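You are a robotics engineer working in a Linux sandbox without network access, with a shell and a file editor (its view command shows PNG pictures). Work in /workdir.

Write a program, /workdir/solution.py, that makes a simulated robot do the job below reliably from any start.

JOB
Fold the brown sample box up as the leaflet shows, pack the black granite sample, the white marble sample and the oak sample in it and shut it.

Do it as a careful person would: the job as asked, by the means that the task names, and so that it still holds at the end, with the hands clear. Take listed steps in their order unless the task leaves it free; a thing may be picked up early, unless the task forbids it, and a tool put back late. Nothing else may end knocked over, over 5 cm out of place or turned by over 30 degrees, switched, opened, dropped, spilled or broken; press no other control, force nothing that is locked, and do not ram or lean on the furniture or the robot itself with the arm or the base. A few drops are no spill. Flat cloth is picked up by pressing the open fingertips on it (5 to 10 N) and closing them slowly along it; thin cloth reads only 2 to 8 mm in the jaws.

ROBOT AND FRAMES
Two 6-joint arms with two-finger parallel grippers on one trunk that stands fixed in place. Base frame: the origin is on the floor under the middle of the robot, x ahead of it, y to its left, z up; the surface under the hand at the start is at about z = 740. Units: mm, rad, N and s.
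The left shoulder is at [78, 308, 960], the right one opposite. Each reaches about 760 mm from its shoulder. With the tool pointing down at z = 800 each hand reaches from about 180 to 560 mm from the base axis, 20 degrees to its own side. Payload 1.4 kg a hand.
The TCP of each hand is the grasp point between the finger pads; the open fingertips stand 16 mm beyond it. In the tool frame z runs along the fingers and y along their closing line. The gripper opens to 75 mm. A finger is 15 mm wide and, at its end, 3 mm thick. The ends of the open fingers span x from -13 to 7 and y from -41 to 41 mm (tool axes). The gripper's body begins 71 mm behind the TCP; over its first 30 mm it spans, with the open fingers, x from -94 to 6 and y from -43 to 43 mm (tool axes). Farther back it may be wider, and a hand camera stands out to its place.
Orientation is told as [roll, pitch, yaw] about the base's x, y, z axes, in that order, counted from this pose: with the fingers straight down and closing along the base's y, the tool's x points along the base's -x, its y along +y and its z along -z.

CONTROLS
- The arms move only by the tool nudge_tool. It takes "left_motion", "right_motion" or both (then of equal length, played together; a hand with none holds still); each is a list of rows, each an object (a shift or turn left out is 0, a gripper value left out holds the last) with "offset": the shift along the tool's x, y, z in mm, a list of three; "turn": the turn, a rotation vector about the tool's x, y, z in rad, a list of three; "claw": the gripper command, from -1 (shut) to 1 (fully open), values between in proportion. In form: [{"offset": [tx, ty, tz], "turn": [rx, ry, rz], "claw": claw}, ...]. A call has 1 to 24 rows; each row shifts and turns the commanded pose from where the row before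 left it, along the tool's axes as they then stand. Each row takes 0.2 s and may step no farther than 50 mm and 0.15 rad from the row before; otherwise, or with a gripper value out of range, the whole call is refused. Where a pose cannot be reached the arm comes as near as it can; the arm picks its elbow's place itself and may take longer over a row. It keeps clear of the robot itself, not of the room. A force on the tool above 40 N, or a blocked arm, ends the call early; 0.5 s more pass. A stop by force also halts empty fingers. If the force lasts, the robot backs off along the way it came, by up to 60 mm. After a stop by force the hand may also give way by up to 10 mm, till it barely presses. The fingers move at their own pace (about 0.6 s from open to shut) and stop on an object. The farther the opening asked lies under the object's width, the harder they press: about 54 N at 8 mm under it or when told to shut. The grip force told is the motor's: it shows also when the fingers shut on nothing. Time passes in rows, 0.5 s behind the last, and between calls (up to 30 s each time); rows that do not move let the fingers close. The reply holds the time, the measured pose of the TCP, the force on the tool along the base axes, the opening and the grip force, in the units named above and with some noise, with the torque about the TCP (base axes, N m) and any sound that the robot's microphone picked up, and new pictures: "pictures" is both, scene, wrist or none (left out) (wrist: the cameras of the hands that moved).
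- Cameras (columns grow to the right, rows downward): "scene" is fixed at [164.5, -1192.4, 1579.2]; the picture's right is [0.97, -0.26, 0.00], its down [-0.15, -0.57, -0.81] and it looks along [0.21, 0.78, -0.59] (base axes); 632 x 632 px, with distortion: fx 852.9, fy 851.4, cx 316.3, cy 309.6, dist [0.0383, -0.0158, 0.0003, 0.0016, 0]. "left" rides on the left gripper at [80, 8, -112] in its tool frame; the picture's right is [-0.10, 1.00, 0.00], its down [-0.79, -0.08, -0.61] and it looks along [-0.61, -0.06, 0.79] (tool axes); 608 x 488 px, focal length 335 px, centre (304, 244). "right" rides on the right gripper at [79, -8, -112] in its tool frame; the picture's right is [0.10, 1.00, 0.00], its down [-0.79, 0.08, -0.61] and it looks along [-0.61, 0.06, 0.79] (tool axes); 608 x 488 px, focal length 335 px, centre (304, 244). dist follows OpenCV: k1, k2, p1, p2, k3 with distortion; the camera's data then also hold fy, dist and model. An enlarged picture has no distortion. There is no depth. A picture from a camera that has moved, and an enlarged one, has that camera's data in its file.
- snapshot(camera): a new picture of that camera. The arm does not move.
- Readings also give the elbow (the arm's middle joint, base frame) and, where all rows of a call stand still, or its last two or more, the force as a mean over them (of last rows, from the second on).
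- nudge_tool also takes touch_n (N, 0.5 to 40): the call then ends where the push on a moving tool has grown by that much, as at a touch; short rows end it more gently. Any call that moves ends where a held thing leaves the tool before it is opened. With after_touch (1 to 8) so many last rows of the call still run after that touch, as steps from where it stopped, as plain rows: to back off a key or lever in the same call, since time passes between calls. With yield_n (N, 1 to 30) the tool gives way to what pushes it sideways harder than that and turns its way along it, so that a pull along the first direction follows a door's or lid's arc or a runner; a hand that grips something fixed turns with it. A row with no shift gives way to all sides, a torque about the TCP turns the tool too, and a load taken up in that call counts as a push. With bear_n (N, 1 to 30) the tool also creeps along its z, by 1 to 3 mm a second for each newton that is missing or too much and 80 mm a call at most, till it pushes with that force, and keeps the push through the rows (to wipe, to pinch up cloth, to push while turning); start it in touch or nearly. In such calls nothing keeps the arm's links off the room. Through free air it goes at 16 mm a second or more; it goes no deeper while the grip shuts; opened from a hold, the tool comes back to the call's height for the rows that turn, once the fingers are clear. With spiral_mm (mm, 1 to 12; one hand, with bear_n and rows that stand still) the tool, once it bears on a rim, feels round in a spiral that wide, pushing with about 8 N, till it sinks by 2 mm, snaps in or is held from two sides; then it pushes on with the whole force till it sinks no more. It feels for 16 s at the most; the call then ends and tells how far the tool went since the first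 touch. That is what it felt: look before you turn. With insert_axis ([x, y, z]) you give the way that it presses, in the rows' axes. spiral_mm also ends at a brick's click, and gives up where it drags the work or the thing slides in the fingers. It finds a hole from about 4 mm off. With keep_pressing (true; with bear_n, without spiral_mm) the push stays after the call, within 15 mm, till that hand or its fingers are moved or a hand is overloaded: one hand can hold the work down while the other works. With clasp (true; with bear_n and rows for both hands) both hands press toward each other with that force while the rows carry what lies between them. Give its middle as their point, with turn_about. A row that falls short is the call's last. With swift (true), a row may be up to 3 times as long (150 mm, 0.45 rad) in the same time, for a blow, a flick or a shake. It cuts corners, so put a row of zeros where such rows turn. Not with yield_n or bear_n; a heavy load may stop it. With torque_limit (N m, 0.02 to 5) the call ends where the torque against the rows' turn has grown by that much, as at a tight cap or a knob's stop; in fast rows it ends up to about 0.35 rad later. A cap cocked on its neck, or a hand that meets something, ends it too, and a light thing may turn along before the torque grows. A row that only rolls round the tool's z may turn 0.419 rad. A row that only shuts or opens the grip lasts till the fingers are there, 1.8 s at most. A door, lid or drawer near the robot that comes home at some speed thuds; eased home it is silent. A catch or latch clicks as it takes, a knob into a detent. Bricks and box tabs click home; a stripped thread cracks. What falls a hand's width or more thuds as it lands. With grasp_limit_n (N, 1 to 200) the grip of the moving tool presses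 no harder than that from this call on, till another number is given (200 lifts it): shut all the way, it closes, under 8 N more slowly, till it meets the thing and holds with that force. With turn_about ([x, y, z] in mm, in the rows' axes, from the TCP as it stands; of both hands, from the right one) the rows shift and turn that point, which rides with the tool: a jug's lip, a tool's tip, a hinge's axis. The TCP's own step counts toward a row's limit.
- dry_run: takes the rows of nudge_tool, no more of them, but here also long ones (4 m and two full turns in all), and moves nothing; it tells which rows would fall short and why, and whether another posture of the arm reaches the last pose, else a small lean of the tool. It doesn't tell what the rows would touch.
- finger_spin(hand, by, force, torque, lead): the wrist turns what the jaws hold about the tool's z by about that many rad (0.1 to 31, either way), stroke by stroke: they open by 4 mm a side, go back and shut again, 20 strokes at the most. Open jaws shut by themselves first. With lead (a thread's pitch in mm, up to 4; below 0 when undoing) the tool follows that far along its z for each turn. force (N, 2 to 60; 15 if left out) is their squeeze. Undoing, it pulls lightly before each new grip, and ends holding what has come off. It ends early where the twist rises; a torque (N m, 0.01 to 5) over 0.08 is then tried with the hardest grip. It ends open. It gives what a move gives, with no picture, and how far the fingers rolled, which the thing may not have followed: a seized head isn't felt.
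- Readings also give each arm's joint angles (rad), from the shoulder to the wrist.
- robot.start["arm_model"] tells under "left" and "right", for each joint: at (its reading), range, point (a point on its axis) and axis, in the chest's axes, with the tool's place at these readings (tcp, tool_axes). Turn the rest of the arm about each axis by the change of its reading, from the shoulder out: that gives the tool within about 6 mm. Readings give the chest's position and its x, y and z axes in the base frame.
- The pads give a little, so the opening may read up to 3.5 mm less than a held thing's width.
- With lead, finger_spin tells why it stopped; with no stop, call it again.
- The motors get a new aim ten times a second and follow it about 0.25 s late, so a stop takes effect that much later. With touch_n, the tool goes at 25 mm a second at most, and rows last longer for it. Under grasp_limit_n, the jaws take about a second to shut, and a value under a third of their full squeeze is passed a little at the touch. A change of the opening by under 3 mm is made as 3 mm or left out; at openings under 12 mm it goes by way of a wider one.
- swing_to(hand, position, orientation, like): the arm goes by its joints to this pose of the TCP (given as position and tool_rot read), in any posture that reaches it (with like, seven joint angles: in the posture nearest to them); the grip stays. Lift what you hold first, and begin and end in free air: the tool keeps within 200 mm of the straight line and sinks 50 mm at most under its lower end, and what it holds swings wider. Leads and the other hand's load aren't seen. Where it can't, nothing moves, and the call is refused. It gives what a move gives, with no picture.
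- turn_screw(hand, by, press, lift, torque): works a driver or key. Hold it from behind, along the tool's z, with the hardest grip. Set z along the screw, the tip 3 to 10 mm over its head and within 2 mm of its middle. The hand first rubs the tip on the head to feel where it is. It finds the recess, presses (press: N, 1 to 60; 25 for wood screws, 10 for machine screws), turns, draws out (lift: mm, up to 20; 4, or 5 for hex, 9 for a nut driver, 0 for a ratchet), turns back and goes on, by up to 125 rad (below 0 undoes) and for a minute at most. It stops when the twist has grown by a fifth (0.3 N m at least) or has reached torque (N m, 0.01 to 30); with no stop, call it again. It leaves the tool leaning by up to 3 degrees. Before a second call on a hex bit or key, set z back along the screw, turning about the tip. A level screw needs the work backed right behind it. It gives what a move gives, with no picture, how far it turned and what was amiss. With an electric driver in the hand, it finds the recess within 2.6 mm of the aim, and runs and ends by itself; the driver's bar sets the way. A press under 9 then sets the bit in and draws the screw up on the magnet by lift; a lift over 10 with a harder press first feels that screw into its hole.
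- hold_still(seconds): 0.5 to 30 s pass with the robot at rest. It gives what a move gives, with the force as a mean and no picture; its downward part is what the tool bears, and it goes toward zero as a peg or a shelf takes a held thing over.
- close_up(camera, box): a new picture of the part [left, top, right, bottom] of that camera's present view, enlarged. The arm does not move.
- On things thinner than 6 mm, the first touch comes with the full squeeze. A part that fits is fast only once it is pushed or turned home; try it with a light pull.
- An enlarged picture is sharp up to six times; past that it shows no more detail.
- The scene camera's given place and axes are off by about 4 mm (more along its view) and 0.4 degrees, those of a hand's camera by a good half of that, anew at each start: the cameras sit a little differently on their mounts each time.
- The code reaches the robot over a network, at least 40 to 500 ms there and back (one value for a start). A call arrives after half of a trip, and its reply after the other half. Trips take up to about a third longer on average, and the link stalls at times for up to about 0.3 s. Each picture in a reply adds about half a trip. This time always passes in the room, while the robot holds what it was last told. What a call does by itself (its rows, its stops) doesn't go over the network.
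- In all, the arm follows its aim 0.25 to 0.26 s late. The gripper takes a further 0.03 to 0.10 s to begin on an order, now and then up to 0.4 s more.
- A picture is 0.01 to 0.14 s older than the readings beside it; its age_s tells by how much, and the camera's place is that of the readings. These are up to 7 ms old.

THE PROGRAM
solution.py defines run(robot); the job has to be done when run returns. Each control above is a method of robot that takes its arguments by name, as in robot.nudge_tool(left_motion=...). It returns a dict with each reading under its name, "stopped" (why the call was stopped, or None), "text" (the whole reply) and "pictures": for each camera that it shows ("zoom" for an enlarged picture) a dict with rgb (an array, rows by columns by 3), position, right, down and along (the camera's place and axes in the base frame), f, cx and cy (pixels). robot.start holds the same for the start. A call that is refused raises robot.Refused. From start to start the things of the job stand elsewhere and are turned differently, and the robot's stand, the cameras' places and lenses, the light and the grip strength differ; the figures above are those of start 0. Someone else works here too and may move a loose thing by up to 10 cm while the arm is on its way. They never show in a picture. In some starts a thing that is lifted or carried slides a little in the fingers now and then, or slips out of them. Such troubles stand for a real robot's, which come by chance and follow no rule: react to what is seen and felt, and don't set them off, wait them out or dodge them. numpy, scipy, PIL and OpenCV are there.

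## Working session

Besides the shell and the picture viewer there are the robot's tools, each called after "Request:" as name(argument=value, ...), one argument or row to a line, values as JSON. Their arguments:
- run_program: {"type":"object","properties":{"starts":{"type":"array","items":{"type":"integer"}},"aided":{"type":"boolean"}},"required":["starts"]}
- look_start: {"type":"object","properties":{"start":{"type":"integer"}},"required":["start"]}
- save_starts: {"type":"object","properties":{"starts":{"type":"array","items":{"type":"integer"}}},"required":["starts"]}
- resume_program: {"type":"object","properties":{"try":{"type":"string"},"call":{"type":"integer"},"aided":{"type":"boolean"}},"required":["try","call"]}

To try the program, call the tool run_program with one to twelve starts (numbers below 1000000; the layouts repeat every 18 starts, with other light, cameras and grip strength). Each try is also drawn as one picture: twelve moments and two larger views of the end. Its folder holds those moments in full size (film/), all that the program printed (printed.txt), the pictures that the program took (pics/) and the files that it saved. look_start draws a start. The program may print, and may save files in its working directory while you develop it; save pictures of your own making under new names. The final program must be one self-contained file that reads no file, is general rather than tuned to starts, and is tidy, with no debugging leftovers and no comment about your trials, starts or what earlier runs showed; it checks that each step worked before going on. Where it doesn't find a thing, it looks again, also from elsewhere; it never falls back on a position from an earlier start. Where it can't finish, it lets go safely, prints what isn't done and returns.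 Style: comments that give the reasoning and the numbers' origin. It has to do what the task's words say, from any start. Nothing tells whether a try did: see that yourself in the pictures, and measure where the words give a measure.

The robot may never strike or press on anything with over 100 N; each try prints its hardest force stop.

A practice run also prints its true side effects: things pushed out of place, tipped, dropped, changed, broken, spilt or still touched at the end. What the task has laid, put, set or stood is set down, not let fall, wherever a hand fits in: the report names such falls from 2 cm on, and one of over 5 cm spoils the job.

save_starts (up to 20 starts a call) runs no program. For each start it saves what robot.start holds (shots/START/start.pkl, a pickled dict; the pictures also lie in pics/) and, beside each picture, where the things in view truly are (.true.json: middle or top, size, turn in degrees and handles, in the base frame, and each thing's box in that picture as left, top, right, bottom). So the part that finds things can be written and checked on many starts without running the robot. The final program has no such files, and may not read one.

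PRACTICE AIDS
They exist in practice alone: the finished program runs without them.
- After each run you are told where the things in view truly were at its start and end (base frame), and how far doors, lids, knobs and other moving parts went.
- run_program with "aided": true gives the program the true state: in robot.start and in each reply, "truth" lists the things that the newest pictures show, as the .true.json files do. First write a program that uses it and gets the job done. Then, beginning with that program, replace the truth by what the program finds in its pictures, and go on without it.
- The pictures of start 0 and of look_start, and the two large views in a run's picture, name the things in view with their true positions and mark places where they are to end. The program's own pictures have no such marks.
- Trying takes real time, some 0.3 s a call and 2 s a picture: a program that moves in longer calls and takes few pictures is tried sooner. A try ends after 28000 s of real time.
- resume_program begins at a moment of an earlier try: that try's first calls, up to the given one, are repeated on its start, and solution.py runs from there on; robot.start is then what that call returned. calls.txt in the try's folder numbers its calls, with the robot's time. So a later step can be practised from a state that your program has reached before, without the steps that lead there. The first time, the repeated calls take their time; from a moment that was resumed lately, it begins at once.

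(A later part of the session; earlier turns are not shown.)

```bash
cd /workdir && for s in 144 145 149 150 151 152 156 158 161; do echo == $s; awk '/^STEP far wing/{p=1} /^STEP black/{p=0} p&&/STEP|twist|FAILED|site|stance|look/' runs/085_start$s/log.txt | awk '/stance/{l=$0;next} /twist/{printf "%s", l} {print}' | sed 's/  */ /g; s/cpu.*//' | grep -v '^STEP' | cut -c1-150 | head -24; done
```

```text
== 144
 site [ 377.6 -116.1 8.4] [387.6 -76.1 -11.6] [26, 0] [0, 49, 14]
 look 467 rr [0.85, 0.87] [390.2 -74.5 -11.4] | err [4.1 3. 0.3] 
 stance right 12 twist far wing right (1, 0) [38.4 0. ] [ 54.4 110. ]
 look 492 rl [0.97, 0.99] [386.9 -78.4 -12.1] back39 lid6 flap23 fw61 | err [ 0.7 -1. -0.3] 
 stance right 23 twist far wing right (-1, 55) [38.5 95.4] [ 38.5 152. ]
 look 512 rr [0.98, 0.99] [387.2 -79.2 -10.6] back37 lid5 flap20 fw85 | err [ 0. -2.7 -0.8] fw-3 
 stance right 6 twist far wing right (-1, 55) [ 36.9 101.6] [ 36.9 152. ]
 look 534 rr [0.98, 0.97] [388.4 -78.8 -9.6] back38 lid3 flap14 fw87 | err [ 0.2 -1.4 0.1] fw-3 
 site [388.4 -78.8 -9.6] [428.4 -78.8 -2.1] [12, 0] [506, 500, 500]
 look 548 ll [0.85, 0.86] [427.2 -78.7 -2.5] | err [ 0.1 -0.3 0.2] 
 stance right 30 twist near wing right (-1, 45) [39.4 34. ] [ 39.4 110. ]
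 look 569 rr [0.95, 0.99] [426.4 -81.2 -2.7] back36 lid5 flap14 nw60 | err [-0.8 -1.7 0.1] 
 site [426.4 -81.2 -2.7] [366.4 -71.2 -2.7] [12, 0] [18, 10, 10]
 look 581 ll [0.93, 0.8] [364.7 -75.9 -3. ] | err [-2.4 -4.4 -0.3] fw-3 
 stance right 0 twist near wing right (1, 20) [38.1 77.4] [ 38.1 152. ]
 look 603 rr [0.93, 0.96] [363.8 -79.4 -5.1] back37 lid4 flap14 nw89 | err [-2.3 -6. -0.4] 
 site [363.8 -79.4 -5.1] [363.8 -69.4 -0.1] [36, 10] [10, 10, 10]
 FAILED Failed('the move was cut short') ['do_step', 'carry', 'play']
 look 623 lrl [0.9, 0.86, 0.89] [364.6 -74.3 -2.6] | err [ 0.5 -3.9 0.2] fw-3 
 site [364.6 -74.3 -2.6] [364.6 -74.3 -2.6] [19, 19] [11, 11, 11]
 stance right 8 twist flap right (-1, 90) [37.5 31. ] [37.5 88. ]
 look 645 rr [0.91, 0.95] [363.6 -71.9 -2.9] back33 lid8 flap42 | err [-0.6 -0.4 -0.2] lid4 flap-7 fw-3 
== 145
 stance right 16 twist far wing right (1, -8) [41.4 0. ] [57.4 94. ]
 look 417 rl [0.95, 0.95] [330.8 -68.9 1. ] back39 lid8 flap22 fw47 | err [ 0. -0.5 0. ] top-3 inner3 flap6 fw-4 lid3 
 stance right 57 twist far wing right (-1, 55) [38.6 81.3] [ 38.6 152. ]
 look 437 rr [0.96, 0.99] [335.8 -69.4 1.7] back39 lid5 flap16 fw87 | err [ 3.1 -0. -0.2] top-3 inner3 
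 site [335.8 -69.4 1.7] [335.8 -9.4 1.7] [12, 0] [0, 0, 0]
 look 449 ll [0.83, 0.97] [333.2 -10.6 2. ] | err [-0.5 -0.2 1.1] top-3 inner3 
 stance right 30 twist near wing right (1, 20) [63.6 34. ] [ 39.6 152. ]
 look 472 rr [0.97, 1.0] [334.3 -12.9 1.7] back40 lid6 flap20 nw94 | err [ 0.5 -2.5 0.8] top-3 inner3 flap3 nw5 
 stance right 16 twist flap right (-1, 110) [40.2 36.5] [40.2 88. ]
 look 495 rlr [0.98, 0.8, 0.97] [335.2 -10.3 1.7] back36 lid9 flap51 | err [0.5 1.1 0.8] top-3 inner3 lid4 nw5 
== 149
 stance right 16 twist far wing right (1, -8) [38.8 0. ] [54.8 94. ]
 look 774 rl [0.93, 0.96] [331.1 -75.6 -0.3] back37 lid6 flap16 fw53 | err [0.9 0.7 0.3] back-3 lid3 
 stance right 23 twist far wing right (-1, 55) [36.6 87.4] [ 36.6 152. ]
 look 795 rr [0.98, 0.99] [331.7 -77.3 0.9] back35 lid5 flap17 fw86 | err [ 0.5 -2.1 0.5] 
 site [331.7 -77.3 0.9] [301.7 -67.3 23.4] [485, 0] [52, 0, 0]
 look 810 rr [0.94, 0.88] [302.8 -61.4 23.2] | err [ 2.6 3.8 -0.2] 
 stance right 31 twist near wing right (-1, 45) [35. 17.] [ 35. 110.]
 look 833 rr [0.88, 0.93] [299. -64.8 23. ] back34 lid7 flap15 nw60 | err [-2.2 0.4 -0.5] 
 site [299. -64.8 23. ] [319. -34.8 0.5] [22, 0] [2, 1, 1]
 look 847 rr [0.88, 0.95] [317.5 -35.2 1. ] | err [1.3 2.1 0.5] 
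 stance right 0 twist near wing right (1, 30) [34.1 60.5] [ 34.1 152. ]
 look 866 rlll [0.87, 0.73, 0.96, 0.97] [313.8 -34.9 0.6] | err [-2.4 2.4 0.2] 
 stance right 0 FAILED Moved() ['do_step', 'twist', 'glance']
 stance right 1 twist near wing right (1, 20) [34.1 77.5] [ 34.1 152. ]
 look 892 rllr [0.91, 0.95, 0.94, 0.94] [313.9 -37.7 0.6] back37 lid1 flap17 nw88 | err [-2.3 -0.4 0.1] flap6 
 stance right 4 twist flap right (-1, 90) [37.3 17. ] [37.3 88. ]
 look 912 rl [0.95, 0.95] [312.1 -39.8 0.8] back35 lid5 flap49 | err [-4.1 -2.6 0.4] 
== 150
 site [ 377.6 -148.5 2.9] [ 387.6 -128.5 -17.1] [11, 0] [0, 555, 500]
 look 527 rrrrr [0.76, 0.88, 0.85, 0.94, 0.83] [ 384.7 -126.5 -16.8] | err [ 1.3 -0.7 -0.3] 
 stance right 17 twist far wing right (1, 0) [40.6 0. ] [ 56.6 110. ]
 look 560 rllll [0.8, 0.98, 0.98, 0.96, 0.9] [ 388.7 -117.1 -15.9] back40 lid6 flap23 fw57 | err [ 0.3 -1.3 0.6] fw-3 
 stance right 23 twist far wing right (-1, 55) [39.9 90.7] [ 39.9 152. ]
 look 586 rlr [0.99, 0.97, 0.97] [ 389.5 -115.5 -15.4] back36 lid6 flap23 fw90 | err [-2.9 -6.7 1.1] 
 site [ 389.5 -115.5 -15.4] [ 429.5 -115.5 -7.9] [0, 0] [526, 500, 500]
 look 600 rr [0.82, 0.95] [ 426.7 -111.7 -8.3] | err [-0.8 1.1 0.1] 
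 stance right 35 twist near wing right (-1, 45) [47.9 34. ] [ 35.9 110. ]
 look 624 rr [0.97, 0.98] [ 428. -114.1 -8.3] back41 lid5 flap34 nw59 | err [ 0.6 -1.2 0.1] flap9 
 stance right 4 twist near wing right (1, 20) [40.8 76.3] [ 40.8 152. ]
 look 646 rl [0.85, 0.99] [ 426. -116.6 -9.2] back41 lid4 flap10 nw90 | err [-0.5 -3.8 0.2] 
 site [ 426. -116.6 -9.2] [356. -96.6 -4.2] [530, 34] [20, 20, 20]
 look 660 rr [0.82, 0.91] [355.1 -93.8 -4.5] | err [-1.3 2. -0. ] back3 
 site [355.1 -93.8 -4.5] [355.1 -93.8 -4.5] [35, 35] [17, 17, 17]
 stance right 10 twist flap right (-1, 90) [40.8 27.1] [40.8 88. ]
 look 682 rl [0.99, 0.99] [357.3 -97.7 -5. ] back38 lid7 flap54 | err [-0.1 -1.9 0.5] flap6 
== 151
 site [ 325.4 -192.3 8.2] [ 375.4 -122.3 -24.3] [10, 0] [0, 104, 28]
 look 523 rrrr [0.79, 0.68, 0.59, 0.87] [ 374.5 -118.3 -23.3] | err [ 4.4 4. -0.1] 
 stance right 14 twist far wing right (1, 10) [51.7 0. ] [ 55.7 125. ]
 look 546 rr [0.89, 0.99] [ 369.7 -129. -23.5] back40 lid2 flap21 fw71 | err [-0.4 -5.6 -0.3] 
 stance right 13 twist far wing right (1, 45) [40.1 87.8] [ 56.1 152. ]
 look 574 rlrl [0.94, 0.95, 0.86, 0.97] [ 371.3 -126.5 -23.6] back38 lid2 flap31 fw88 | err [ 1.1 -3.1 -0.3] flap12 
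 site [ 371.3 -126.5 -23.6] [ 251.3 -116.5 33.9] [0, 0] [142, 4, 4]
 look 589 rr [0.88, 0.95] [ 246.2 -113.8 33.3] | err [ 2.1 2.6 -0.5] 
 stance right 29 twist near wing right (-1, 45) [38.1 17. ] [ 38.1 110. ]
 look 613 rl [0.95, 0.96] [ 246.3 -116.8 33.2] back34 lid4 flap20 nw64 | err [ 1.2 -0.4 -0.6] nw4 
 site [ 246.3 -116.8 33.2] [246.3 -96.8 15.7] [42, 0] [86, 0, 0]
 look 625 lr [0.99, 0.92] [249.1 -99.8 16.1] | err [ 0.9 -0.4 -0.7] nw4 
 stance right 30 twist near wing right (1, 30) [58.5 81.3] [ 50.5 152. ]
 stance right 30 FAILED Failed("the near wing isn't in the jaws") ['do_step', 'twist']
 look 657 lrrrrr [0.8, 0.84, 0.94, 0.96, 0.99, 0.86] [249.6 -98.5 16.4] back35 lid2 flap19 nw57 | err [ 1.5 0.8 -0.4] nw-3 
 stance right 42 twist near wing right (1, 20) [59.1 91. ] [ 51.1 152. ]
 stance right 42 FAILED Failed("the near wing isn't in the jaws") ['do_step', 'twist']
 look 680 lrr [0.97, 0.96, 0.98] [250.1 -98.6 16.2] back35 lid3 flap20 nw58 | err [ 2. 0.7 -0.5] 
 stance right 32 twist near wing right (1, 20) [59. 92.4] [ 51. 152.]
 stance right 32 FAILED Failed("the near wing isn't in the jaws") ['do_step', 'twist']
 look 699 lrr [0.98, 0.96, 0.96] [ 249.8 -100. 16.2] back35 lid4 flap17 nw60 | err [ 1.6 -0.6 -0.5] flap-3 
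 site [ 249.8 -100. 16.2] [249.8 -80. -46.3] [1, 0] [209, 0, 0]
 look 722 rrrrr [0.1, 0.92, 0.98, 0.86, 0.99] [ 253.7 -119.7 0.9] | err [-0.4 3.6 -0.9] fs-3 nw-5 
 site [ 253.7 -119.7 0.9] [253.7 -99.7 23.4] [209, 1] [102, 1, 1]
== 152
 stance right 18 twist far wing right (1, -8) [49.8 0. ] [53.8 94. ]
 look 589 rlllr [0.77, 0.9, 0.92, 0.93, 0.96] [325. -68.3 0.4] back38 lid6 flap18 fw51 | err [ 0.2 -0.5 -0.2] inner3 
 stance right 26 twist far wing right (-1, 55) [38.3 84.8] [ 38.3 152. ]
 look 611 rr [0.99, 0.99] [325.5 -69.6 1.1] back39 lid3 flap19 fw91 | err [-0.3 -2.8 -0.5] inner3 fw3 
 site [325.5 -69.6 1.1] [265.5 -99.6 33.6] [351, 0] [121, 0, 0]
 look 626 rr [0.88, 0.81] [268. -99.8 32.5] | err [-0.8 -1. -0.2] inner3 fw3 
 stance right 12 twist near wing right (-1, 45) [38.7 17. ] [ 38.7 110. ]
 look 648 rr [0.99, 0.91] [ 265.5 -101. 32.5] back37 lid6 flap15 nw65 | err [-3.2 -2.2 -0.2] inner3 flap-3 nw4 
 site [ 265.5 -101. 32.5] [275.5 -71. 5. ] [26, 0] [44, 0, 0]
 look 660 ll [0.99, 0.96] [280.2 -73.2 5.3] | err [ 0.4 -0.3 -0.4] inner3 flap-3 
 stance right 5 twist near wing right (1, 30) [37.3 82.4] [ 37.3 152. ]
 stance right 5 FAILED Failed('the move was cut short') ['do_step', 'twist', 'go', 'play']
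 look 684 lrl [0.84, 0.97, 0.94] [276.1 -74.4 5.4] back38 lid3 flap19 nw60 | err [-0.7 -2.6 -0.3] inner3 fw3 
 stance right 21 twist near wing right (1, 20) [50.3 77.3] [ 38.3 152. ]
 stance right 21 FAILED Failed('the move was cut short') ['do_step', 'twist', 'go', 'play']
 look 707 lrl [0.84, 0.99, 0.95] [273.9 -73.6 5.8] back39 lid2 flap19 nw62 | err [-0.9 -3.8 0.1] inner3 fw3 
 stance right 24 twist near wing right (1, 20) [50.5 78.6] [ 38.5 152. ]
 stance right 24 FAILED Failed('the move was cut short') ['do_step', 'twist', 'go', 'play']
 look 732 lrl [0.87, 0.9, 0.89] [270.4 -70.6 5.7] back37 lid4 flap16 nw61 | err [-1.4 -2.8 0. ] inner3 flap-3 fw3 
 site [270.4 -70.6 5.7] [320.4 -70.6 5.7] [0, 0] [10, 10, 10]
 look 749 rrr [0.77, 0.95, 0.91] [318.5 -67.6 5.6] | err [-1.2 0.2 -0.1] inner3 fw3 
 stance right 9 twist near wing right (1, 20) [49.2 78.2] [ 37.2 152. ]
 stance right 9 FAILED Failed("the near wing isn't in the jaws") ['do_step', 'twist']
 look 781 lrrrrr [0.8, 0.86, 0.91, 0.96, 0.97, 0.97] [317.4 -69.8 5.6] back37 lid4 flap19 nw60 | err [-2.4 -2. -0. ] fw3 
== 156
 stance right 16 twist far wing right (1, -8) [38.9 0. ] [54.9 94. ]
 look 467 rl [0.88, 0.97] [332.1 -79.1 2.1] back37 lid9 flap17 fw52 | err [-0.4 -1.4 -0. ] back-3 fbe-3 lid4 
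 stance right 21 twist far wing right (-1, 55) [36.6 85.6] [ 36.6 152. ]
 look 489 rr [0.95, 0.97] [333.8 -78.5 3.4] back37 lid5 flap19 fw86 | err [-0.8 -0.9 0.3] fbe-3 
 site [333.8 -78.5 3.4] [333.8 -8.5 0.9] [485, 0] [0, 0, 0]
 look 505 ll [0.65, 0.98] [333.1 -9. 1.1] | err [ 1.5 -1.3 -0. ] fbe-3 
 stance right 25 twist near wing right (1, 20) [62.5 34. ] [ 38.5 152. ]
 look 528 rl [0.88, 0.87] [329. -8.4 1.3] back38 lid6 flap8 nw90 | err [-2.6 -0.7 0.2] flap-9 fbe-3 
 stance right 18 twist flap right (-1, 110) [38.4 24.6] [38.4 88. ]
 look 548 rr [0.98, 0.99] [331.7 -8.8 1.2] back38 lid6 flap48 | err [-0.9 -1.1 0.1] fbe-3 
== 158
 stance right 21 twist far wing right (1, -8) [51.7 0. ] [55.7 94. ]
 look 504 rl [0.89, 0.9] [406.9 -36.9 1.4] back39 lid4 flap21 fw50 | err [ 2.5 -0.6 0. ] fbe3 
 site [406.9 -36.9 1.4] [386.9 23.1 -6.1] [1, 1] [0, 22, 4]
 look 517 ll [0.92, 0.94] [385.4 23. -5.4] | err [2. 1.4 0.3] 
 stance right 37 twist far wing right (1, 30) [38.4 84.1] [ 70.4 152. ]
 stance right 37 FAILED Failed('the move was cut short') ['do_step', 'twist', 'play']
 look 542 lrl [0.95, 0.91, 0.98] [383.3 20.4 -4. ] back39 lid3 flap20 fw83 | err [ 3.9 -0.3 -0.3] fbe3 fw-4 
 stance right 7 twist far wing right (-1, 55) [ 39.1 100.4] [ 39.1 152. ]
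 look 564 rr [0.98, 0.96] [381.9 18.7 -3.5] back40 lid2 flap11 fw88 | err [ 2.5 -1. 0.2] fbe3 
 stance right 18 twist near wing right (1, 20) [51.9 34. ] [ 39.9 152. ]
 look 586 rr [0.97, 0.99] [380.7 15.5 -3.3] back41 lid3 flap10 nw89 | err [ 1.3 -4.1 0.4] fbe3 
 site [380.7 15.5 -3.3] [380.7 25.5 1.7] [15, 0] [0, 0, 0]
 look 598 ll [0.72, 0.96] [381.9 29. 1.5] | err [2.5 0.4 0.1] fbe3 
 stance right 20 twist flap right (-1, 110) [41.4 27.1] [41.4 88. ]
 look 618 rr [0.99, 0.94] [380.3 27. 1.8] back39 lid3 flap51 | err [ 0.9 -0.6 0.5] fbe3 
== 161
 site [388.9 5.1 13.3] [378.9 55.1 0.8] [493, 0] [0, 0, 0]
 look 556 ll [0.63, 0.98] [379.5 54.4 1.3] | err [0.6 0.1 0.2] flap5 
 stance right 14 twist far wing right (1, 0) [40.7 17. ] [ 40.7 110. ]
 look 576 rl [0.86, 0.95] [380.9 52.8 1.7] back37 lid8 flap18 fw64 | err [ 2. -0.5 0.6] back-3 fw3 lid4 
 stance right 23 twist far wing right (-1, 55) [36.9 97.5] [ 36.9 152. ]
 look 598 rr [0.98, 0.93] [380.6 50.8 3.5] back38 lid5 flap19 fw86 | err [-0.4 -1.5 0.4] 
 stance right 25 twist near wing right (1, 20) [61.5 34. ] [ 37.5 152. ]
 look 618 rl [0.97, 0.93] [379.4 50.3 3.8] back39 lid6 flap17 nw88 | err [-2.6 -1.1 0.7] 
 stance right 12 twist flap right (-1, 110) [38.6 34.1] [38.6 88. ]
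 look 638 rr [0.97, 0.97] [382.3 48.9 3.7] back38 lid4 flap50 | err [ 0.4 -1.4 -0.4] 
```

```bash
cd /workdir; for s in 152 151 158 144 149 161 147; do echo == $s; grep -B1 "cut short" runs/085_start$s/log.txt | grep -v '^--' | sed 's/  */ /g' | cut -c1-260 | head -8; done
```

```text
== 152
 671 t1298 r(-99,-191,127.9) e(-1,-0,3) w55.9 g0 F3 box(3,5,1)^0 ! right hand out of reach, approached as far as the arm can: row 6 (row 6: the arm would meet the robot's body; 
 FAILED Failed('the move was cut short') ['do_step', 'twist', 'go', 'play']
 694 t1329 r(-102,-200,160.4) e(-2,-9,34) w55.9 g0 F3 box(2,6,0)^0 ! right hand out of reach, approached as far as the arm can: row 1 (row 1: the arm would meet the robot's body; 
 FAILED Failed('the move was cut short') ['do_step', 'twist', 'go', 'play']
 719 t1363 r(-99,-198,156.1) e(1,-7,30) w55.9 g0 F4 box(5,5,-0)^0 ! right hand out of reach, approached as far as the arm can: row 2 (row 2: the arm would meet the robot's body; 
 FAILED Failed('the move was cut short') ['do_step', 'twist', 'go', 'play']
== 151
 184 t382 r(-103,15,6.6) e(-10,-1,-12) w57.4 g1 F3 ns36 ! stopped in row 6 (right hand): the force on the tool passed its limit at 40 N (the readings are from after the
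 FAILED Failed('the move was cut short') ['do_step', 'stroke', 'play']
 879 t1983 r(-99,-196,124.2) e(1,-1,4) w56.0 g0 F3 ! right hand out of reach, approached as far as the arm can: row 6 (row 6: the arm would meet the robot's body; 
 FAILED Failed('the move was cut short') ['do_step', 'twist', 'go', 'play']
 902 t2020 r(-101,-198,124.8) e(-0,-2,5) w56.0 g0 F3 box(-0,3,1)^0 ! right hand out of reach, approached as far as the arm can: row 5 (row 5: the arm would meet the robot's body; 
 FAILED Failed('the move was cut short') ['do_step', 'twist', 'go', 'play']
 925 t2057 r(-102,-198,124.5) e(-1,-1,5) w56.0 g0 F3 ! right hand out of reach, approached as far as the arm can: row 6 (row 6: the arm would meet the robot's body; 
 FAILED Failed('the move was cut short') ['do_step', 'twist', 'go', 'play']
== 158
 532 t1070 r(89,-180,135.0) e(1,21,-34) w40.1 g0 F0 lid4 fw87 box(-3,-4,0)^0 ! right hand out of reach, approached as far as the arm can: row 1 (row 1: the arm can't take that pose from thi
 FAILED Failed('the move was cut short') ['do_step', 'twist', 'play']
== 144
 611 t1325 l(-91,31,22.1) e(3,-4,1) w39.6 g0 F1 box(-0,12,2)^0 ! left hand out of reach, approached as far as the arm can: row 1 (row 1: the arm can't take that pose from this
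 FAILED Failed('the move was cut short') ['do_step', 'carry', 'play']
== 149
 144 t278 r(-109,13,2.1) e(0,1,2) w74.8 g0 F15 ! right hand out of reach, approached as far as the arm can: row 3 (row 3: the arm would meet the robot's body; 
 FAILED Failed('the move was cut short') ['do_step', 'stroke', 'play']
 171 t321 r(-108,15,1.7) e(-0,1,1) w74.5 g0 F22 ! right hand out of reach, approached as far as the arm can: row 3 (row 3: the arm would meet the robot's body; 
 FAILED Failed('the move was cut short') ['do_step', 'stroke', 'play']
 222 t404 r(-107,-15,1.5) e(0,1,1) w74.8 g0 F22 ! right hand out of reach, approached as far as the arm can: row 3 (row 3: the arm would meet the robot's body; 
 FAILED Failed('the move was cut short') ['do_step', 'stroke', 'play']
 249 t444 r(-108,0,1.9) e(0,1,2) w74.5 g0 F20 ! right hand out of reach, approached as far as the arm can: row 3 (row 3: the arm would meet the robot's body; 
 FAILED Failed('the move was cut short') ['do_step', 'stroke', 'play']
== 161
 210 t384 r(-115,-3,1.5) e(-2,-2,-0) w74.7 g0 F23 ! right hand out of reach, approached as far as the arm can: row 3 (row 3: the arm would meet the robot's body; 
 FAILED Failed('the move was cut short') ['do_step', 'stroke', 'play']
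 235 t418 r(-112,-16,0.4) e(-3,-1,-1) w74.7 g0 F26 ! right hand out of reach, approached as far as the arm can: row 3 (row 3: the arm would meet the robot's body; 
 FAILED Failed('the move was cut short') ['do_step', 'stroke', 'play']
== 147
 342 t595 r(60,3,19.3) e(-3,-4,-2) w39.7 g0 F0 fs83 box(-37,12,14)^0 ! right hand out of reach, approached as far as the arm can: row 1 (row 1: the arm can't take that pose from thi
 FAILED Failed('the move was cut short') ['do_step', 'carry', 'play']
```

```bash
cd /workdir && cat src/b_arm.py src/c_rig.py
```

```text
# ---------------------------------------------------------------- one arm
JOINTS = [0, 1, 3, 4, 5, 6]  # the third reading is a dummy
# Link lengths, from robot.start["arm_model"] turned to all-zero readings.
SHOULDER_OUT, SHOULDER_Z, UPPER, FORE, FORE_BEND, WRIST = 20.0, 960.0, 264.0, 252.24, 0.2402, 74.0
ROLL_OFFSET, HAND = 44.0, 182.3
TIP = 16.0  # the fingertips beyond the TCP
# This arm's joints act as springs (N m a rad) with dry friction, which grows with the torque that they bear. Friction
# and droop are given as the angle by which a joint at rest trails its command.
KP = A([80, 80, 80, 10, 10, 10.0])
STICK = np.radians([0.35, 0.5, 0.45, 0.8, 0.8, 0.75])
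STICK_PER_NM = np.radians([0, 0.09, 0.09, 0.38, 0.2, 0])
DROOP = np.radians([0, -0.1, 0, 0, 0, 0])
# What the motors' readings don't show but the hand cameras do: play in the gears, and sag for each N m.
BACKLASH = np.radians([0.14, 0.05, 0.04, 0.06, 0.10, 0.09])
SAG = np.radians([0, 0.08, 0.1, 0.25, 0.3, 0.1])
MASS = A([1.5, 1.0, 0.45, 0.4, 0.8])  # kg, estimated from the links' size; calibrate() scales the sag that they give
# The arm as spheres (x, y, z from the fingertips in the tool's axes, radius), sized from pictures of it.
LINK_RADII = A([36.0] * 5 + [46] + [40] + [35] * 5 + [45] + [38, 36, 36])
HAND_BALLS = A([[-44, 0, -181, 34], [-44, 0, -151, 30], [-44, 0, -121, 30]]
               + [[x, y, -94, 13] for x in (-84, -45, -4) for y in (-31, 0, 31)]
               + [[5, 3, -133, 10], [30, 5, -132, 8], [55, 7, -131, 8], [84, 8, -133, 18]], float)
FINGER_BALLS = A([[0, 1, -4, 4], [-4, 2, -16, 8], [-12, 3, -36, 13], [-6, 8, -64, 13], [-36, 8, -60, 14], [-62, 9, -73, 11],
                  [-84, 9, -76, 10]], float)


class Arm:
    """Kinematics; poses are those of the point midway between the fingertips. All of it takes stacks of poses."""

    def __init__(self, name, start):
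        self.name, self.side = name, 1 if name == "left" else -1
        self.base = A([60.0, 300.0 * self.side, SHOULDER_Z])
        self.lim = A(start["arm_model"][name]["range"])[JOINTS]
        self.lim[2, 0] = 0.45  # the elbow is straight at FORE_BEND and could flip there
        cam = start["pictures"][name]
        R = from_rpy(start[name + "_tool_rot"])
        self.cam_p = R.T @ (cam["position"] - A(start[name + "_position"])) - TIP * EZ
        U, _, V = np.linalg.svd(R.T @ np.c_[cam["right"], cam["down"], cam["along"]])
        self.cam_R, self.f, self.centre = U @ V, cam["f"], A([cam["cx"], cam["cy"]])
        self.shape = cam["rgb"].shape[:2]
        # cal: 6 joint offsets, the camera's shift and turn, 3 factors of sag, the stand's shift and turn. cast: see
        # colour_cast().
        self.cal, self.cast = np.zeros(21), np.zeros(2)
        self.lag = np.zeros(6)  # where each joint stands within its play
        self.q = A(start["arm_model"][name]["at"])[JOINTS]
        self.claw = 1.0
        self.read(start)
        self.resync()

    def resync(self):
        """Start afresh from the readings, as the robot does after a stop. aim is where the joints are wanted, cmd what they are
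        told.
        """
        self.cmd, self.aim, self.way, self.flex = self.q.copy(), self.q.copy(), np.zeros(6), np.zeros(6)
        self.trim = np.zeros((2, 6))
        self.synced, self.push = False, None

    def chain(self, q):
        """Tip, tool axes, and each joint's point and axis."""
        s = -self.side
        q = [q[..., i, None] for i in range(6)]
        out = np.cos(s * q[0]) * EX + np.sin(s * q[0]) * EY
        ey = np.cos(s * q[0]) * EY - np.sin(s * q[0]) * EX

        def way(a):
            return out * np.sin(a) + EZ * np.cos(a)
        pitch = q[1] + q[2] + q[3]
        P1 = self.base + SHOULDER_OUT * out
        P2 = P1 + UPPER * way(q[1])
        P3 = P2 + FORE * way(q[1] + q[2] - FORE_BEND)
        P4 = P3 + WRIST * way(pitch)
        ex = way(pitch + math.pi / 2)
        z = s * np.cos(q[4]) * ey + np.sin(q[4]) * way(pitch)
        x = ex * np.cos(q[5]) + s * cross(z, ex) * np.sin(q[5])
        return (P4 + ROLL_OFFSET * x + HAND * z, np.stack([x, cross(z, x), z], -1),
                np.stack([self.base + 0 * out, P1, P2, P3, P4, P4], -2), np.stack([s * EZ + 0 * out, ey, ey, ey, s * ex, s * z], -2))

    def fk(self, q):
        return self.chain(q)[:2]

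    def jac(self, q):
        p, R, P, W = self.chain(q)
        return np.vstack([cross(W, p - P).T, W.T])

    def weight(self, q):
        """The torques (N m) of the links' weight."""
        p, R, P, W = self.chain(q)
        com = np.concatenate([(P[..., 1:5, :] + P[..., 2:6, :]) / 2, (p + R @ [-44, 0, -116])[..., None, :]], -2)
        above = np.triu(np.ones((6, 6)))[:, 1:] * MASS * 9.81e-3
        d = above @ com - above.sum(1)[:, None] * P
        return W[..., 1] * d[..., 0] - W[..., 0] * d[..., 1]

    def bend(self, q, cal=None):
        """What the true joint angles have over the read ones: offsets, and sag under the links' weight."""
        cal = self.cal if cal is None else cal
        return cal[:6] + SAG * self.weight(q) * (1 + cal[[12, 12, 13, 14, 14, 14]])

    def true(self, q=None, cal=None):
        """The pose that the fingertips truly have at these readings, or now."""
        q = self.q + self.lag - self.flex if q is None else q
        cal = self.cal if cal is None else cal
        p, R = self.fk(q + self.bend(q, cal))
        stand = rv(cal[18:])
        return self.base + cal[15:18] + (p - self.base) @ stand.T, stand @ R

    def camera(self, p, R, cal=None):
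        cal = self.cal if cal is None else cal
        return p + R @ (self.cam_p + cal[6:9]), R @ rv(cal[9:12]) @ self.cam_R

    def ik(self, p, R):
        """Joint readings that truly give this pose, and how far (rad) they keep from their limits (below 0: out of reach)."""
        s, stand = -self.side, rv(self.cal[18:])
        x, z = R[..., 0] @ stand, R[..., 2] @ stand
        w = (p - self.base - self.cal[15:18]) @ stand - ROLL_OFFSET * x - HAND * z
        az = np.arctan2(w[..., 1], w[..., 0])[..., None]
        out, ey = np.cos(az) * EX + np.sin(az) * EY, np.cos(az) * EY - np.sin(az) * EX
        pitch = np.arctan2(dot(z, out), z[..., 2]) % (2 * math.pi)
        ex = out * np.cos(pitch)[..., None] - EZ * np.sin(pitch)[..., None]
        r, h = dot(w, out) - SHOULDER_OUT - WRIST * np.sin(pitch), w[..., 2] - WRIST * np.cos(pitch)
        c = (r * r + h * h - UPPER ** 2 - FORE ** 2) / (2 * UPPER * FORE)
        elbow = np.arccos(np.clip(c, -1, 1))
        q1 = np.arctan2(r, h) - np.arctan2(FORE * np.sin(elbow), UPPER + FORE * np.cos(elbow))
        q = np.stack([s * az[..., 0], q1, elbow + FORE_BEND, pitch - q1 - elbow - FORE_BEND,
                      np.arccos(np.clip(s * dot(z, ey), -1, 1)), np.arctan2(s * dot(cross(z, ex), x), dot(ex, x))], -1)
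        q = q - self.bend(q - self.cal[:6])
        return q, np.minimum(q - self.lim[:, 0], self.lim[:, 1] - q).min(-1) - np.maximum(c - 1, 0)

    def balls(self, q, width):
        """The arm as spheres (centres, radii): links, wrist motors, gripper, camera, fingers."""
        p, R, P, W = self.chain(q)
        P = [P[..., i, None, :] for i in range(6)]
        fore, t = P[3] - P[2], np.linspace(0, 1, 7)[:, None]
        knee = P[3] - 245 / FORE * (fore * math.cos(FORE_BEND) + cross(W[..., 2, None, :], fore) * math.sin(FORE_BEND))
        motor = W[..., 4, None, :] * self.side
        finger = FINGER_BALLS + [0, width / 2, 0, 0]
        hand = np.vstack([HAND_BALLS * [1, self.side, 1, 1], finger, finger * [1, -1, 1, 1]])
        C = np.concatenate([P[1] + t[1:] * (P[2] - P[1]), knee + t * (P[3] - knee), (P[3] + P[4]) / 2 + 20 * motor,
                            P[4] + 39 * motor, P[4] + 64 * motor, hand[:, :3] @ np.swapaxes(R, -1, -2) + p[..., None, :]], -2)
        return C, np.r_[LINK_RADII, hand[:, 3]]

    def read(self, reply):
        """Take over the readings of a reply."""
        # The pose is told more finely than the joint angles, so it refines them.
        q = A(reply[self.name + "_joint angles"])[JOINTS]
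        p, R = self.fk(q)
        told = from_rpy(reply[self.name + "_tool_rot"])
        w = A([1, 1, 1, 500, 500, 500.0]) / 0.25
        e = np.r_[A(reply[self.name + "_position"]) + TIP * told[:, 2] - p, logr(told @ R.T)] * w
        J = self.jac(q) * w[:, None]
        q = q + np.linalg.solve(J.T @ J + np.eye(6) / 0.001 ** 2, J.T @ e)
        self.lag = np.clip(self.lag - (q - self.q), -BACKLASH, BACKLASH)
        self.q = q
        self.width = reply[self.name + "_grip_width"]
        self.grip = reply[self.name + "_finger_force"]
        self.force = A(reply[self.name + "_wrist_force"])

    def tip(self):
        return self.true()[0]

    def height(self):
        return self.tip()[2] - TABLE

    def load(self, q, push):
        """Joint torques (N m) with which the tip pushes so (N, and N mm)."""
        return np.zeros(6) if push is None else self.jac(q)[:len(push)].T @ push * 1e-3

    def pressing(self, q, force):
        """The joint command with which the tip presses down so hard at q: it is what the robot checks for collisions."""
        p, R, P, W = self.chain(q)
        return q - force * 1e-3 * cross(W, p[..., None, :] - P)[..., 2] / KP

    def command(self, q, push):
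        """Joint command that brings the joints to q against their friction while the tip pushes."""
        torque = self.load(q, push)
        flex = 0.4 * SAG * torque  # the links give under a push, though less than under their own weight
        # Friction opposes the way a joint last went; 0.06 degrees the other way count as a reversal.
        self.way = np.clip(self.way + (q + flex - self.aim - self.flex) / np.radians(0.06), -1, 1)
        self.aim, self.flex = q, flex
        stick = STICK + STICK_PER_NM * np.abs(torque - self.weight(q))
        trim = (self.trim[0] * (1 - self.way) + self.trim[1] * (1 + self.way)) / 2
        cmd = q + flex + self.way * stick + trim + DROOP + torque / KP
        return np.clip(cmd, self.lim[:, 0] - [0, 0, 0.12, 0, 0, 0] + 0.01, self.lim[:, 1] - 0.01)

    def rows(self, q, claw):
        """The rows of nudge_tool that lead from each of these joint commands to the next."""
        p, R = self.fk(q)
        p = p - TIP * R[..., 2]
        return [{"offset": ((p[k + 1] - p[k]) @ R[k]).tolist(), "turn": logr(R[k].T @ R[k + 1]).tolist(), "claw": float(claw)}
                for k in range(len(q) - 1)]

    def learn(self):
        """At rest in free air: what a joint lacks of its aim it will lack again nearby, when it goes the same way."""
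        lack = np.clip(self.aim - self.q, -0.015, 0.015)
        self.trim += np.outer([1, 1], lack) * np.where(np.outer([-1, 1], self.way) > -0.5, 1, 0.3)
        self.aim = self.aim - lack


# ---------------------------------------------------------------- both arms
TABLE = 740.0  # given; calibrate() refers all heights to the table as the cameras see it


def block(centre, half, R=np.eye(3)):
    return A(centre, float), A(half, float), R


PLATE = block([-20, 0, 823], [168, 430, 23])  # what the arms stand on


def distance(C, r, centre, half, R):
    """Least distance of spheres from a block."""
    d = np.maximum(np.abs((C - centre) @ R) - half, 0)
    return (np.sqrt(dot(d, d)) - r).min(-1)


PACE = A([400, 400, 400, 300, 250, 250])  # about how far the hand goes for a rad of each joint


def claw_of(width):
    return width / 37.5 - 1


def other(h):
    return "left" if h == "right" else "right"


class Failed(Exception):
    """A step didn't work: let go, look and try again."""


class Moved(Exception):
    """The thing isn't where the move was planned for: plan it again."""


class Rig:
    """Both arms, and what is known of the room and of the job."""
    def __init__(self, robot):
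        self.robot = robot
        self.arms = {h: Arm(h, robot.start) for h in HANDS}
        self.leaflet = []
        self.rng = np.random.default_rng(0)
        self.box = self.firm = self.clear = None
        # Poses of the samples yet to be taken; creases that may have moved since the last look, with their ranges; finished
        # steps.
        self.samples, self.loose, self.done = {}, {}, set()
        self.setbacks, self.lost_at = 0, None
        self.clicked = self.rechecked = False

    def call(self, name, **kw):
        try:
            r = getattr(self.robot, name)(**kw)
        except self.robot.Refused as refusal:
            raise Failed("%s was refused: %s" % (name, refusal))
        if "left_position" in r:
            for arm in self.arms.values():
                arm.read(r)
            self.clicked |= "click" in r["text"]
        return r

    def anchor(self, h):
        """Rows are relative to a commanded pose that is never told; swing_to sets it outright."""
        arm = self.arms[h]
        q = arm.q.copy()
        p, R = arm.fk(q)
        try:
            self.call("swing_to", hand=h, position=(p - TIP * R[:, 2]).tolist(), orientation=to_rpy(R).tolist(),
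                      like=np.insert(q, 2, 0).tolist())
        except Failed:
            return
        arm.resync()
        arm.cmd, arm.synced = q, True

    def play(self, tracks, rest=1, **kw):
        """Move the hands together. tracks: hand -> list of (joints, claw, push), one a row; the last is held for rest more rows."""
        n = max(len(t) for t in tracks.values()) + rest
        tracks = {h: list(t) + [t[-1]] * (n - len(t)) for h, t in tracks.items()}
        cmds = {}
        for h, t in tracks.items():
            arm = self.arms[h]
            cmds[h] = A([arm.cmd] + [arm.command(q, f) for q, c, f in t])
            arm.cmd, arm.claw, arm.push = cmds[h][-1], *t[-1][1:]
        rows, step_of = {h: [] for h in tracks}, []
        for i in range(n):
            # A row may step 50 mm and 0.15 rad, and a call has 24 rows at most.
            for parts in range(1, 99):
                new = {h: self.arms[h].rows(np.linspace(q[i], q[i + 1], parts + 1), tracks[h][i][1]) for h, q in cmds.items()}
                if all(np.linalg.norm(r["offset"]) < 48 and np.linalg.norm(r["turn"]) < 0.145 for rs in new.values() for r in rs):
                    break
            step_of += [i] * parts
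            for h in tracks:
                rows[h] += new[h]
        size = math.ceil(len(step_of) / math.ceil(len(step_of) / 24))
        for i in range(0, len(step_of), size):
            r = self.call("nudge_tool", **{h + "_motion": rs[i:i + size] for h, rs in rows.items()}, **kw)
            if r["stopped"] or "out of reach" in r["text"]:
                pressing = {h: [(arm.aim, arm.claw, arm.push)] for h, arm in self.arms.items() if arm.push is not None}
                for arm in self.arms.values():
                    arm.resync()
                if "left the tool" not in r["text"]:
                    raise Failed("the move was cut short")
                # A card edge that slides on a pad is taken for a lost load. Go on from that row; the caller checks the jaws.
                row = re.search(r"in row (\d+)", r["text"])
                k = step_of[min(i + (int(row[1]) - 1 if row else size), len(step_of) - 1)]
                return self.play(pressing | {h: t[k:] for h, t in tracks.items()}, rest=0, **kw)

    def line(self, h, poses, step=8.0, claw=None, push=None):
        """Track that takes the fingertips in straight lines through poses [(tip, R), ...]."""
        arm = self.arms[h]
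        p, R = arm.true(arm.aim)
        claw = arm.claw if claw is None else claw
        ps, Rs = [], []
        for p1, R1 in poses:
            w = logr(R1 @ R.T)
            n = max(1, math.ceil(max(np.linalg.norm(p1 - p), np.linalg.norm(w) * 200) / step - 0.01))
            ps += [p + (p1 - p) * k / n for k in range(1, n + 1)]
            Rs += [rv(w * k / n) @ R for k in range(1, n + 1)]
            p, R = A(p1, float), R1
        q = arm.ik(A(ps), A(Rs))[0]
        return [(qk, claw, push) for qk in np.clip(q, arm.lim[:, 0], arm.lim[:, 1])]

    def go(self, h, p, R, step=8.0, claw=None, push=None, **kw):
        return self.play({h: self.line(h, [(A(p, float), R)], step, claw, push)}, **kw)

    def standing(self):
        """Blocks for what stands on the table: the leaflet, and the samples till it is their turn."""
        samples = [] if "flap in" in self.done else self.samples.values()
        return self.leaflet + [block([x, y, TABLE + 16], [30, 25, 16], Rz(turn)) for x, y, turn in samples]

    def gap(self, h, q, width, others=None, blocks=(), fingers=True, fixed=True):
        """Least distance from the arm at q to the other arm (at others: joints and width), the plate and the blocks."""
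        C, r = self.arms[h].balls(q, width)
        mate = self.arms[other(h)]
        out = np.full(C.shape[:-2], 999.0)
        for qo, wo in [(mate.aim, mate.width)] if others is None else others:
            Co, ro = mate.balls(qo, wo)
            d2 = dot(C, C)[..., None] + dot(Co, Co)[..., None, :] - 2 * C @ np.swapaxes(Co, -1, -2)
            # The margins here and below are those at which the robot's own guard cuts a move short (dry_run tells them).
            out = np.minimum(out, (np.sqrt(np.maximum(d2, 0)) - r[:, None] - ro).min((-1, -2)) - 20)
        if fixed:
            arm, n = self.arms[h], None if fingers else -2 * len(FINGER_BALLS)
            gaps = [out, distance(C[..., 6:, :], r[6:], *PLATE) - 25,
                    distance(C[..., 13:, :], r[13:], *block(arm.base - 15 * EZ, 20 * EZ)) - 70]
            C = arm.balls(q + arm.cal[:6], width)[0][..., 6:, :] + arm.cal[15:18]
            gaps += [distance(C, r[6:], *part) for part in self.standing()] + [distance(C[..., :n, :], r[6:n], *part) for part in blocks]
            out = np.min(gaps, axis=0)
        return out

    def routes(self, h, goal, width, blocks=()):
        """Joint paths to goal that keep 12 mm clear, or as clear as its ends: straight, or by random via points."""
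        arm = self.arms[h]
        start = arm.aim
        blocks = [block([0, 0, TABLE - 20], [2000, 2000, 45]), *blocks]
        need = min(12, self.gap(h, A([start, goal]), width, blocks=blocks).min() - 2)

        def free(a, b):
            t = np.linspace(0, 1, 24)[:, None, None]
            return self.gap(h, a + t * (b - a), width, blocks=blocks).min(0) >= need
        if free(start[None], goal[None])[0]:
            yield [goal]
        for spread in (0.2, 0.35, 0.5, 0.7):
            t = self.rng.uniform(0, 1, (60, 1))
            via = np.clip(start + t * (goal - start) + self.rng.normal(0, spread, (60, 6)), arm.lim[:, 0] + 0.1, arm.lim[:, 1] - 0.1)
            first, second = via[free(start[None], via)], via[free(via, goal[None])]
            options = [[a, goal] for a in first if (a == second).all(1).any()]
            if not options and len(second):
                options = [[a, b, goal] for a in first[:12] for b in second[free(a[None], second)]]
            yield from sorted(options, key=lambda o: np.linalg.norm(np.diff([start] + o, axis=0) * PACE, axis=1).sum())[:3]

    def travel(self, h, goal, claw=None, blocks=(), rest=1):
        """Take an arm to a posture through free air, by the first route that the robot finds no fault with."""
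        arm = self.arms[h]
        claw = arm.claw if claw is None else claw
        if not arm.synced:
            self.anchor(h)
        arm.trim *= 0.5
        # The robot's guard goes by the opening that the jaws have when a call begins.
        if claw < arm.claw and self.gap(h, goal, arm.width) < 15:
            self.play({h: [(arm.aim, claw, None)]}, rest=2)
        for route in self.routes(h, goal, max(arm.width, (claw + 1) * 37.5), blocks):
            path = [arm.aim]
            for q in route:
                path += list(np.linspace(path[-1], q, 2 + int((np.abs(q - path[-1]) * PACE).max() / 35))[1:])
            few = A([arm.cmd] + path[:0:-math.ceil(len(path) / 24)][::-1])
            if "fall short" not in self.call("dry_run", **{h + "_motion": arm.rows(few, claw)})["text"]:
                return self.play({h: [(q, claw, None) for q in path[1:]]}, rest=rest)
        raise Failed("no free way for the %s arm" % h)

    def error(self, h):
        """How far the fingertips are held off their aim. The joints are springs, so this is the sense of touch."""
        arm = self.arms[h]
        return arm.tip() - arm.true(arm.aim)[0]
```

```bash
cd /workdir && cat dev/lib.py; ls dev | tr '\n' ' '; grep -h "would meet" runs/085_start149/log.txt | head -1; sed -n '/^STEP near side/,$p' runs/085_start149/log.txt | grep -E "STEP near side|site|choose|FAILED" | sed 's/  */ /g' | cut -c1-140 | head -30;  sed -n '/^STEP near side/,$p' runs/085_start161/log.txt | grep -E "STEP near side|site|choose|FAILED|look" | sed 's/  */ /g' | cut -c1-100 | head -16
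```

```text
import glob,os,sys
os.makedirs('/tmp/smoke',exist_ok=True); os.chdir('/tmp/smoke')
_src=''.join(open(f).read() for f in sorted(glob.glob('/workdir/src/[a-%s]_*.py'%globals().get('UPTO','w'))))
open('/tmp/smoke/all.py','w').write(_src)
exec(compile(_src,'/tmp/smoke/all.py','exec'))
import json,time,pickle
np.set_printoptions(precision=1, suppress=True, linewidth=200)
ABBR = {n: "".join(w[0] for w in n.split()) if " " in n else n for n in PANELS}
def brief(d, lim=1.5): return " ".join("%s%.0f" % (ABBR[k], v) for k, v in d.items() if abs(v) > lim)
class FakeRobot:
    class Refused(Exception): pass
    def __init__(s,n): s.start=pickle.load(open(f'/workdir/shots/{n%36}/start.pkl','rb'))
def make_views(rig,raw):
    out=[]
    for d in raw:
        v=View.__new__(View); v.__dict__.update(d); v.rgb=cv2.imdecode(d['png'],1); v.arm,v.mate=rig.arms[d['h']],rig.arms[other(d['h'])]; v.place(); out.append(v)
    return out
def start_truth(n): return {t['name']:t for m in (n%18,n%18+18) for f in glob.glob(f'/workdir/shots/{m}/pics/*.true.json') for t in json.load(open(f))['things']}
def overlay(v,box):
    im=v.rgb.copy(); im[v.open==0]=im[v.open==0]//2+A([0,0,60],np.uint8)
    e=Edges(v,box); s=e.support()
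    for uv,k,ok,b in zip(e.uv,s,e.seen,e.backed):
        if (ok or k<0) and np.abs(uv).max()<2000: cv2.circle(im,((uv-.5)*8).astype(int),12,((0,0,255) if b else (0,255,0)) if k>0 else (255,0,0),-1,cv2.LINE_AA,3)
    return im
def sheet(ims,cols=4,w=400,name='/workdir/dev/a.png'):
    ims=[cv2.resize(i,(w,w*ims[0].shape[0]//ims[0].shape[1]),interpolation=cv2.INTER_AREA) for i in ims]
    while len(ims)%cols: ims.append(ims[0]*0)
    cv2.imwrite(name,np.vstack([np.hstack(ims[i:i+cols]) for i in range(0,len(ims),cols)])[...,::-1])
def surveys():
    for f in sorted(glob.glob('/workdir/runs/06[57]*/views.pkl')):
        n=int(f.split('start')[1].split('/')[0]); raw,pose=pickle.load(open(f,'rb')); cal,p=pickle.load(open(f.replace('views','cal'),'rb'))
        rig=Rig(FakeRobot(n))
        for h in HANDS: rig.arms[h].cal,rig.arms[h].cast=cal[h]
        yield n,rig,make_views(rig,raw),Box(p)
def ckpt(path):
    d, box, arms, dev = pickle.load(open(path, "rb"))
    rig = Rig.__new__(Rig); rig.__dict__.update(d); rig.arms = {}
    for h, a in arms.items():
        rig.arms[h] = Arm.__new__(Arm); rig.arms[h].__dict__.update(a)
    rig.box = Box(*box); rig.robot=FakeRobot(0); rig.__dict__.setdefault('leaflet',d.get('blocks'))
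    return rig
def kept(path):
    d=pickle.load(open(path,'rb')); c=sorted(glob.glob(os.path.dirname(path)+'/c*.pkl'))
    rig=ckpt(c[0]) if c else Rig(FakeRobot(int(path.split('start')[1].split('/')[0])))
    for h in HANDS: rig.arms[h].cal,rig.arms[h].cast=d['cal'][h]
    return rig,make_views(rig,d['views']),d
def runs(pat): return sorted(glob.glob('/workdir/runs/'+pat))
def scatter(x,y,c,xl,yl,cl,title='',size=450):
    im=np.full((size,size,3),255,np.uint8); f=lambda a,l:(a-l[0])/(l[1]-l[0])
    for l,ax in ((xl,0),(yl,1)):
        st=10**math.floor(math.log10((l[1]-l[0])/2.5)); st*=1 if (l[1]-l[0])/st<12 else 2
        for t in np.arange(math.ceil(l[0]/st)*st,l[1],st):
            p=int(f(t,l)*size)
            if ax==0: cv2.line(im,(p,0),(p,size),(220,220,220)); cv2.putText(im,'%g'%t,(p,size-3),0,0.35,(0,0,0))
            else: cv2.line(im,(0,size-p),(size,size-p),(220,220,220)); cv2.putText(im,'%g'%t,(0,size-p),0,0.35,(0,0,0))
    col=cv2.applyColorMap((np.clip(f(A(c,float),cl),0,1)*255).astype(np.uint8)[:,None],cv2.COLORMAP_JET)[:,0,::-1]
    for a,b,k in zip(x,y,col): cv2.circle(im,(int(np.clip(f(a,xl),-1,2)*size),size-int(np.clip(f(b,yl),-1,2)*size)),2,k.tolist(),-1)
    cv2.putText(im,title,(40,15),0,0.5,(0,0,0)); return im
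a.png an1.py an2.py an3.py b.png body.pkl c1.py cal.pkl e.py e1.py e_139.py e_full.py e_guard.py e_pry.py e_survey.py e_tw.py ears.py ed.py ends.py f1.py fallen.py g1.py g2.py g3.py g4.py g5.py g6.py g7.py g8.py g9.py gl.py guard_pairs.pkl k1.py k2.py k3.py knock.py lf.py lg.py lib.py lib0.py lids.py map2.py maps.py maps2.py p1.py p2.py pnp.py pry.py pry2.py r2.py rect.png rect.py rolls.py s1.py s2.py s3.py s4.py scenes0.png scenes1.png scenes2.png sh2.py show.py slips.py sm.sh smoke.py strokes.py sum.py t.py t1.py t2.py t3.py t4.py t5.py t6.py trk.py trk.sh trk2.py tw.py tw2.py tw3.py tw4.py      144 t278  r(-109,13,2.1) e(0,1,2) w74.8 g0 F15  ! right hand out of reach, approached as far as the arm can: row 3 (row 3: the arm would meet the robot's body; 
STEP near side call 126 t249 
 choose right 34 [-15. 20. 1. -44.]
 choose right 2 [-15. 0. 1. -44.]
 site [ 287. -101.1 -34.9] [ 347. -131.1 -9.9] [265, 1] [7, 0, 0]
 choose right 0 ('far side', 1, -30, 0, 1)
STEP near side call 138 t269 
 choose right 7 [-15. 0. 1. -44.]
 FAILED Failed('the move was cut short') ['do_step', 'stroke', 'play']
STEP near side call 163 t304 setbacks 1
 choose right 9 [-15. 0. 1. -44.]
 choose right 12 [ 0. 5. 1. -44.]
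 site [ 340.8 -128. -10.4] [ 340.8 -128. -10.4] [10, 10] [13, 0, 0]
 FAILED Failed('the move was cut short') ['do_step', 'stroke', 'play']
STEP near side call 190 t344 setbacks 2
 choose right 14 [ 0. 5. 1. -44.]
 choose right 18 [ 0. 5. 1. -44.]
 site [ 339.9 -128.7 -10.3] [ 339.9 -128.7 -10.3] [12, 12] [14, 0, 0]
STEP near side call 204 t374 setbacks 3
 choose right 23 [ 0. 5. 1. -44.]
 choose right 13 [-15. 0. 1. -39.]
 site [ 334.6 -124.3 -9.5] [ 354.6 -134.3 -2. ] [22, 3] [24, 0, 0]
 choose right 14 ('far side', 0, -30, 0, 1)
STEP near side call 216 t395 setbacks 3
 choose right 12 [ 15. 0. 1. -44.]
 FAILED Failed('the move was cut short') ['do_step', 'stroke', 'play']
STEP near side call 241 t428 setbacks 4
 choose right 11 [ 0. 0. 1. -44.]
 choose right 16 [ 0. 0. 1. -44.]
 site [ 350.6 -132.4 -1.9] [ 350.6 -132.4 -1.9] [10, 10] [24, 0, 0]
 FAILED Failed('the move was cut short') ['do_step', 'stroke', 'play']
STEP near side call 204 t374 
 choose right 8 [ 0. -5. -1. -44.]
 FAILED Failed('the move was cut short') ['do_step', 'stroke', 'play']
 look 229 lrrrrr [0.8, 0.99, 0.99, 0.99, 0.99, 0.99] [ 405. -274.2 -14.9] ns0 | err [ 0.1 0.5 -0. ] 
STEP near side call 229 t407 setbacks 1
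 choose right 9 [ 15. -5. -1. -44.]
 FAILED Failed('the move was cut short') ['do_step', 'stroke', 'play']
 look 254 lrrrrr [0.8, 0.99, 0.99, 0.99, 0.99, 0.99] [ 405.7 -273.7 -14.9] ns0 | err [-0.2 1. -0. ] 
STEP near side call 254 t441 setbacks 2
 choose right 12 [ 15. 0. -1. -39.]
 look 268 rr [0.97, 0.99] [ 404. -274. -14.5] ns22 | err [0.1 0.7 0.4] fs-3 cpu0.4
STEP near side call 268 t472 
 choose right 9 [ 0. -10. -1. -44.]
 look 282 rr [0.94, 0.96] [ 403.7 -274.4 -14.4] ns70 | err [ 0.8 1.3 -0.5] fs-3 ns-3 cpu0.5
STEP near side call 282 t507 
 choose right 10 [ 0. 0. -1. -39.]
```

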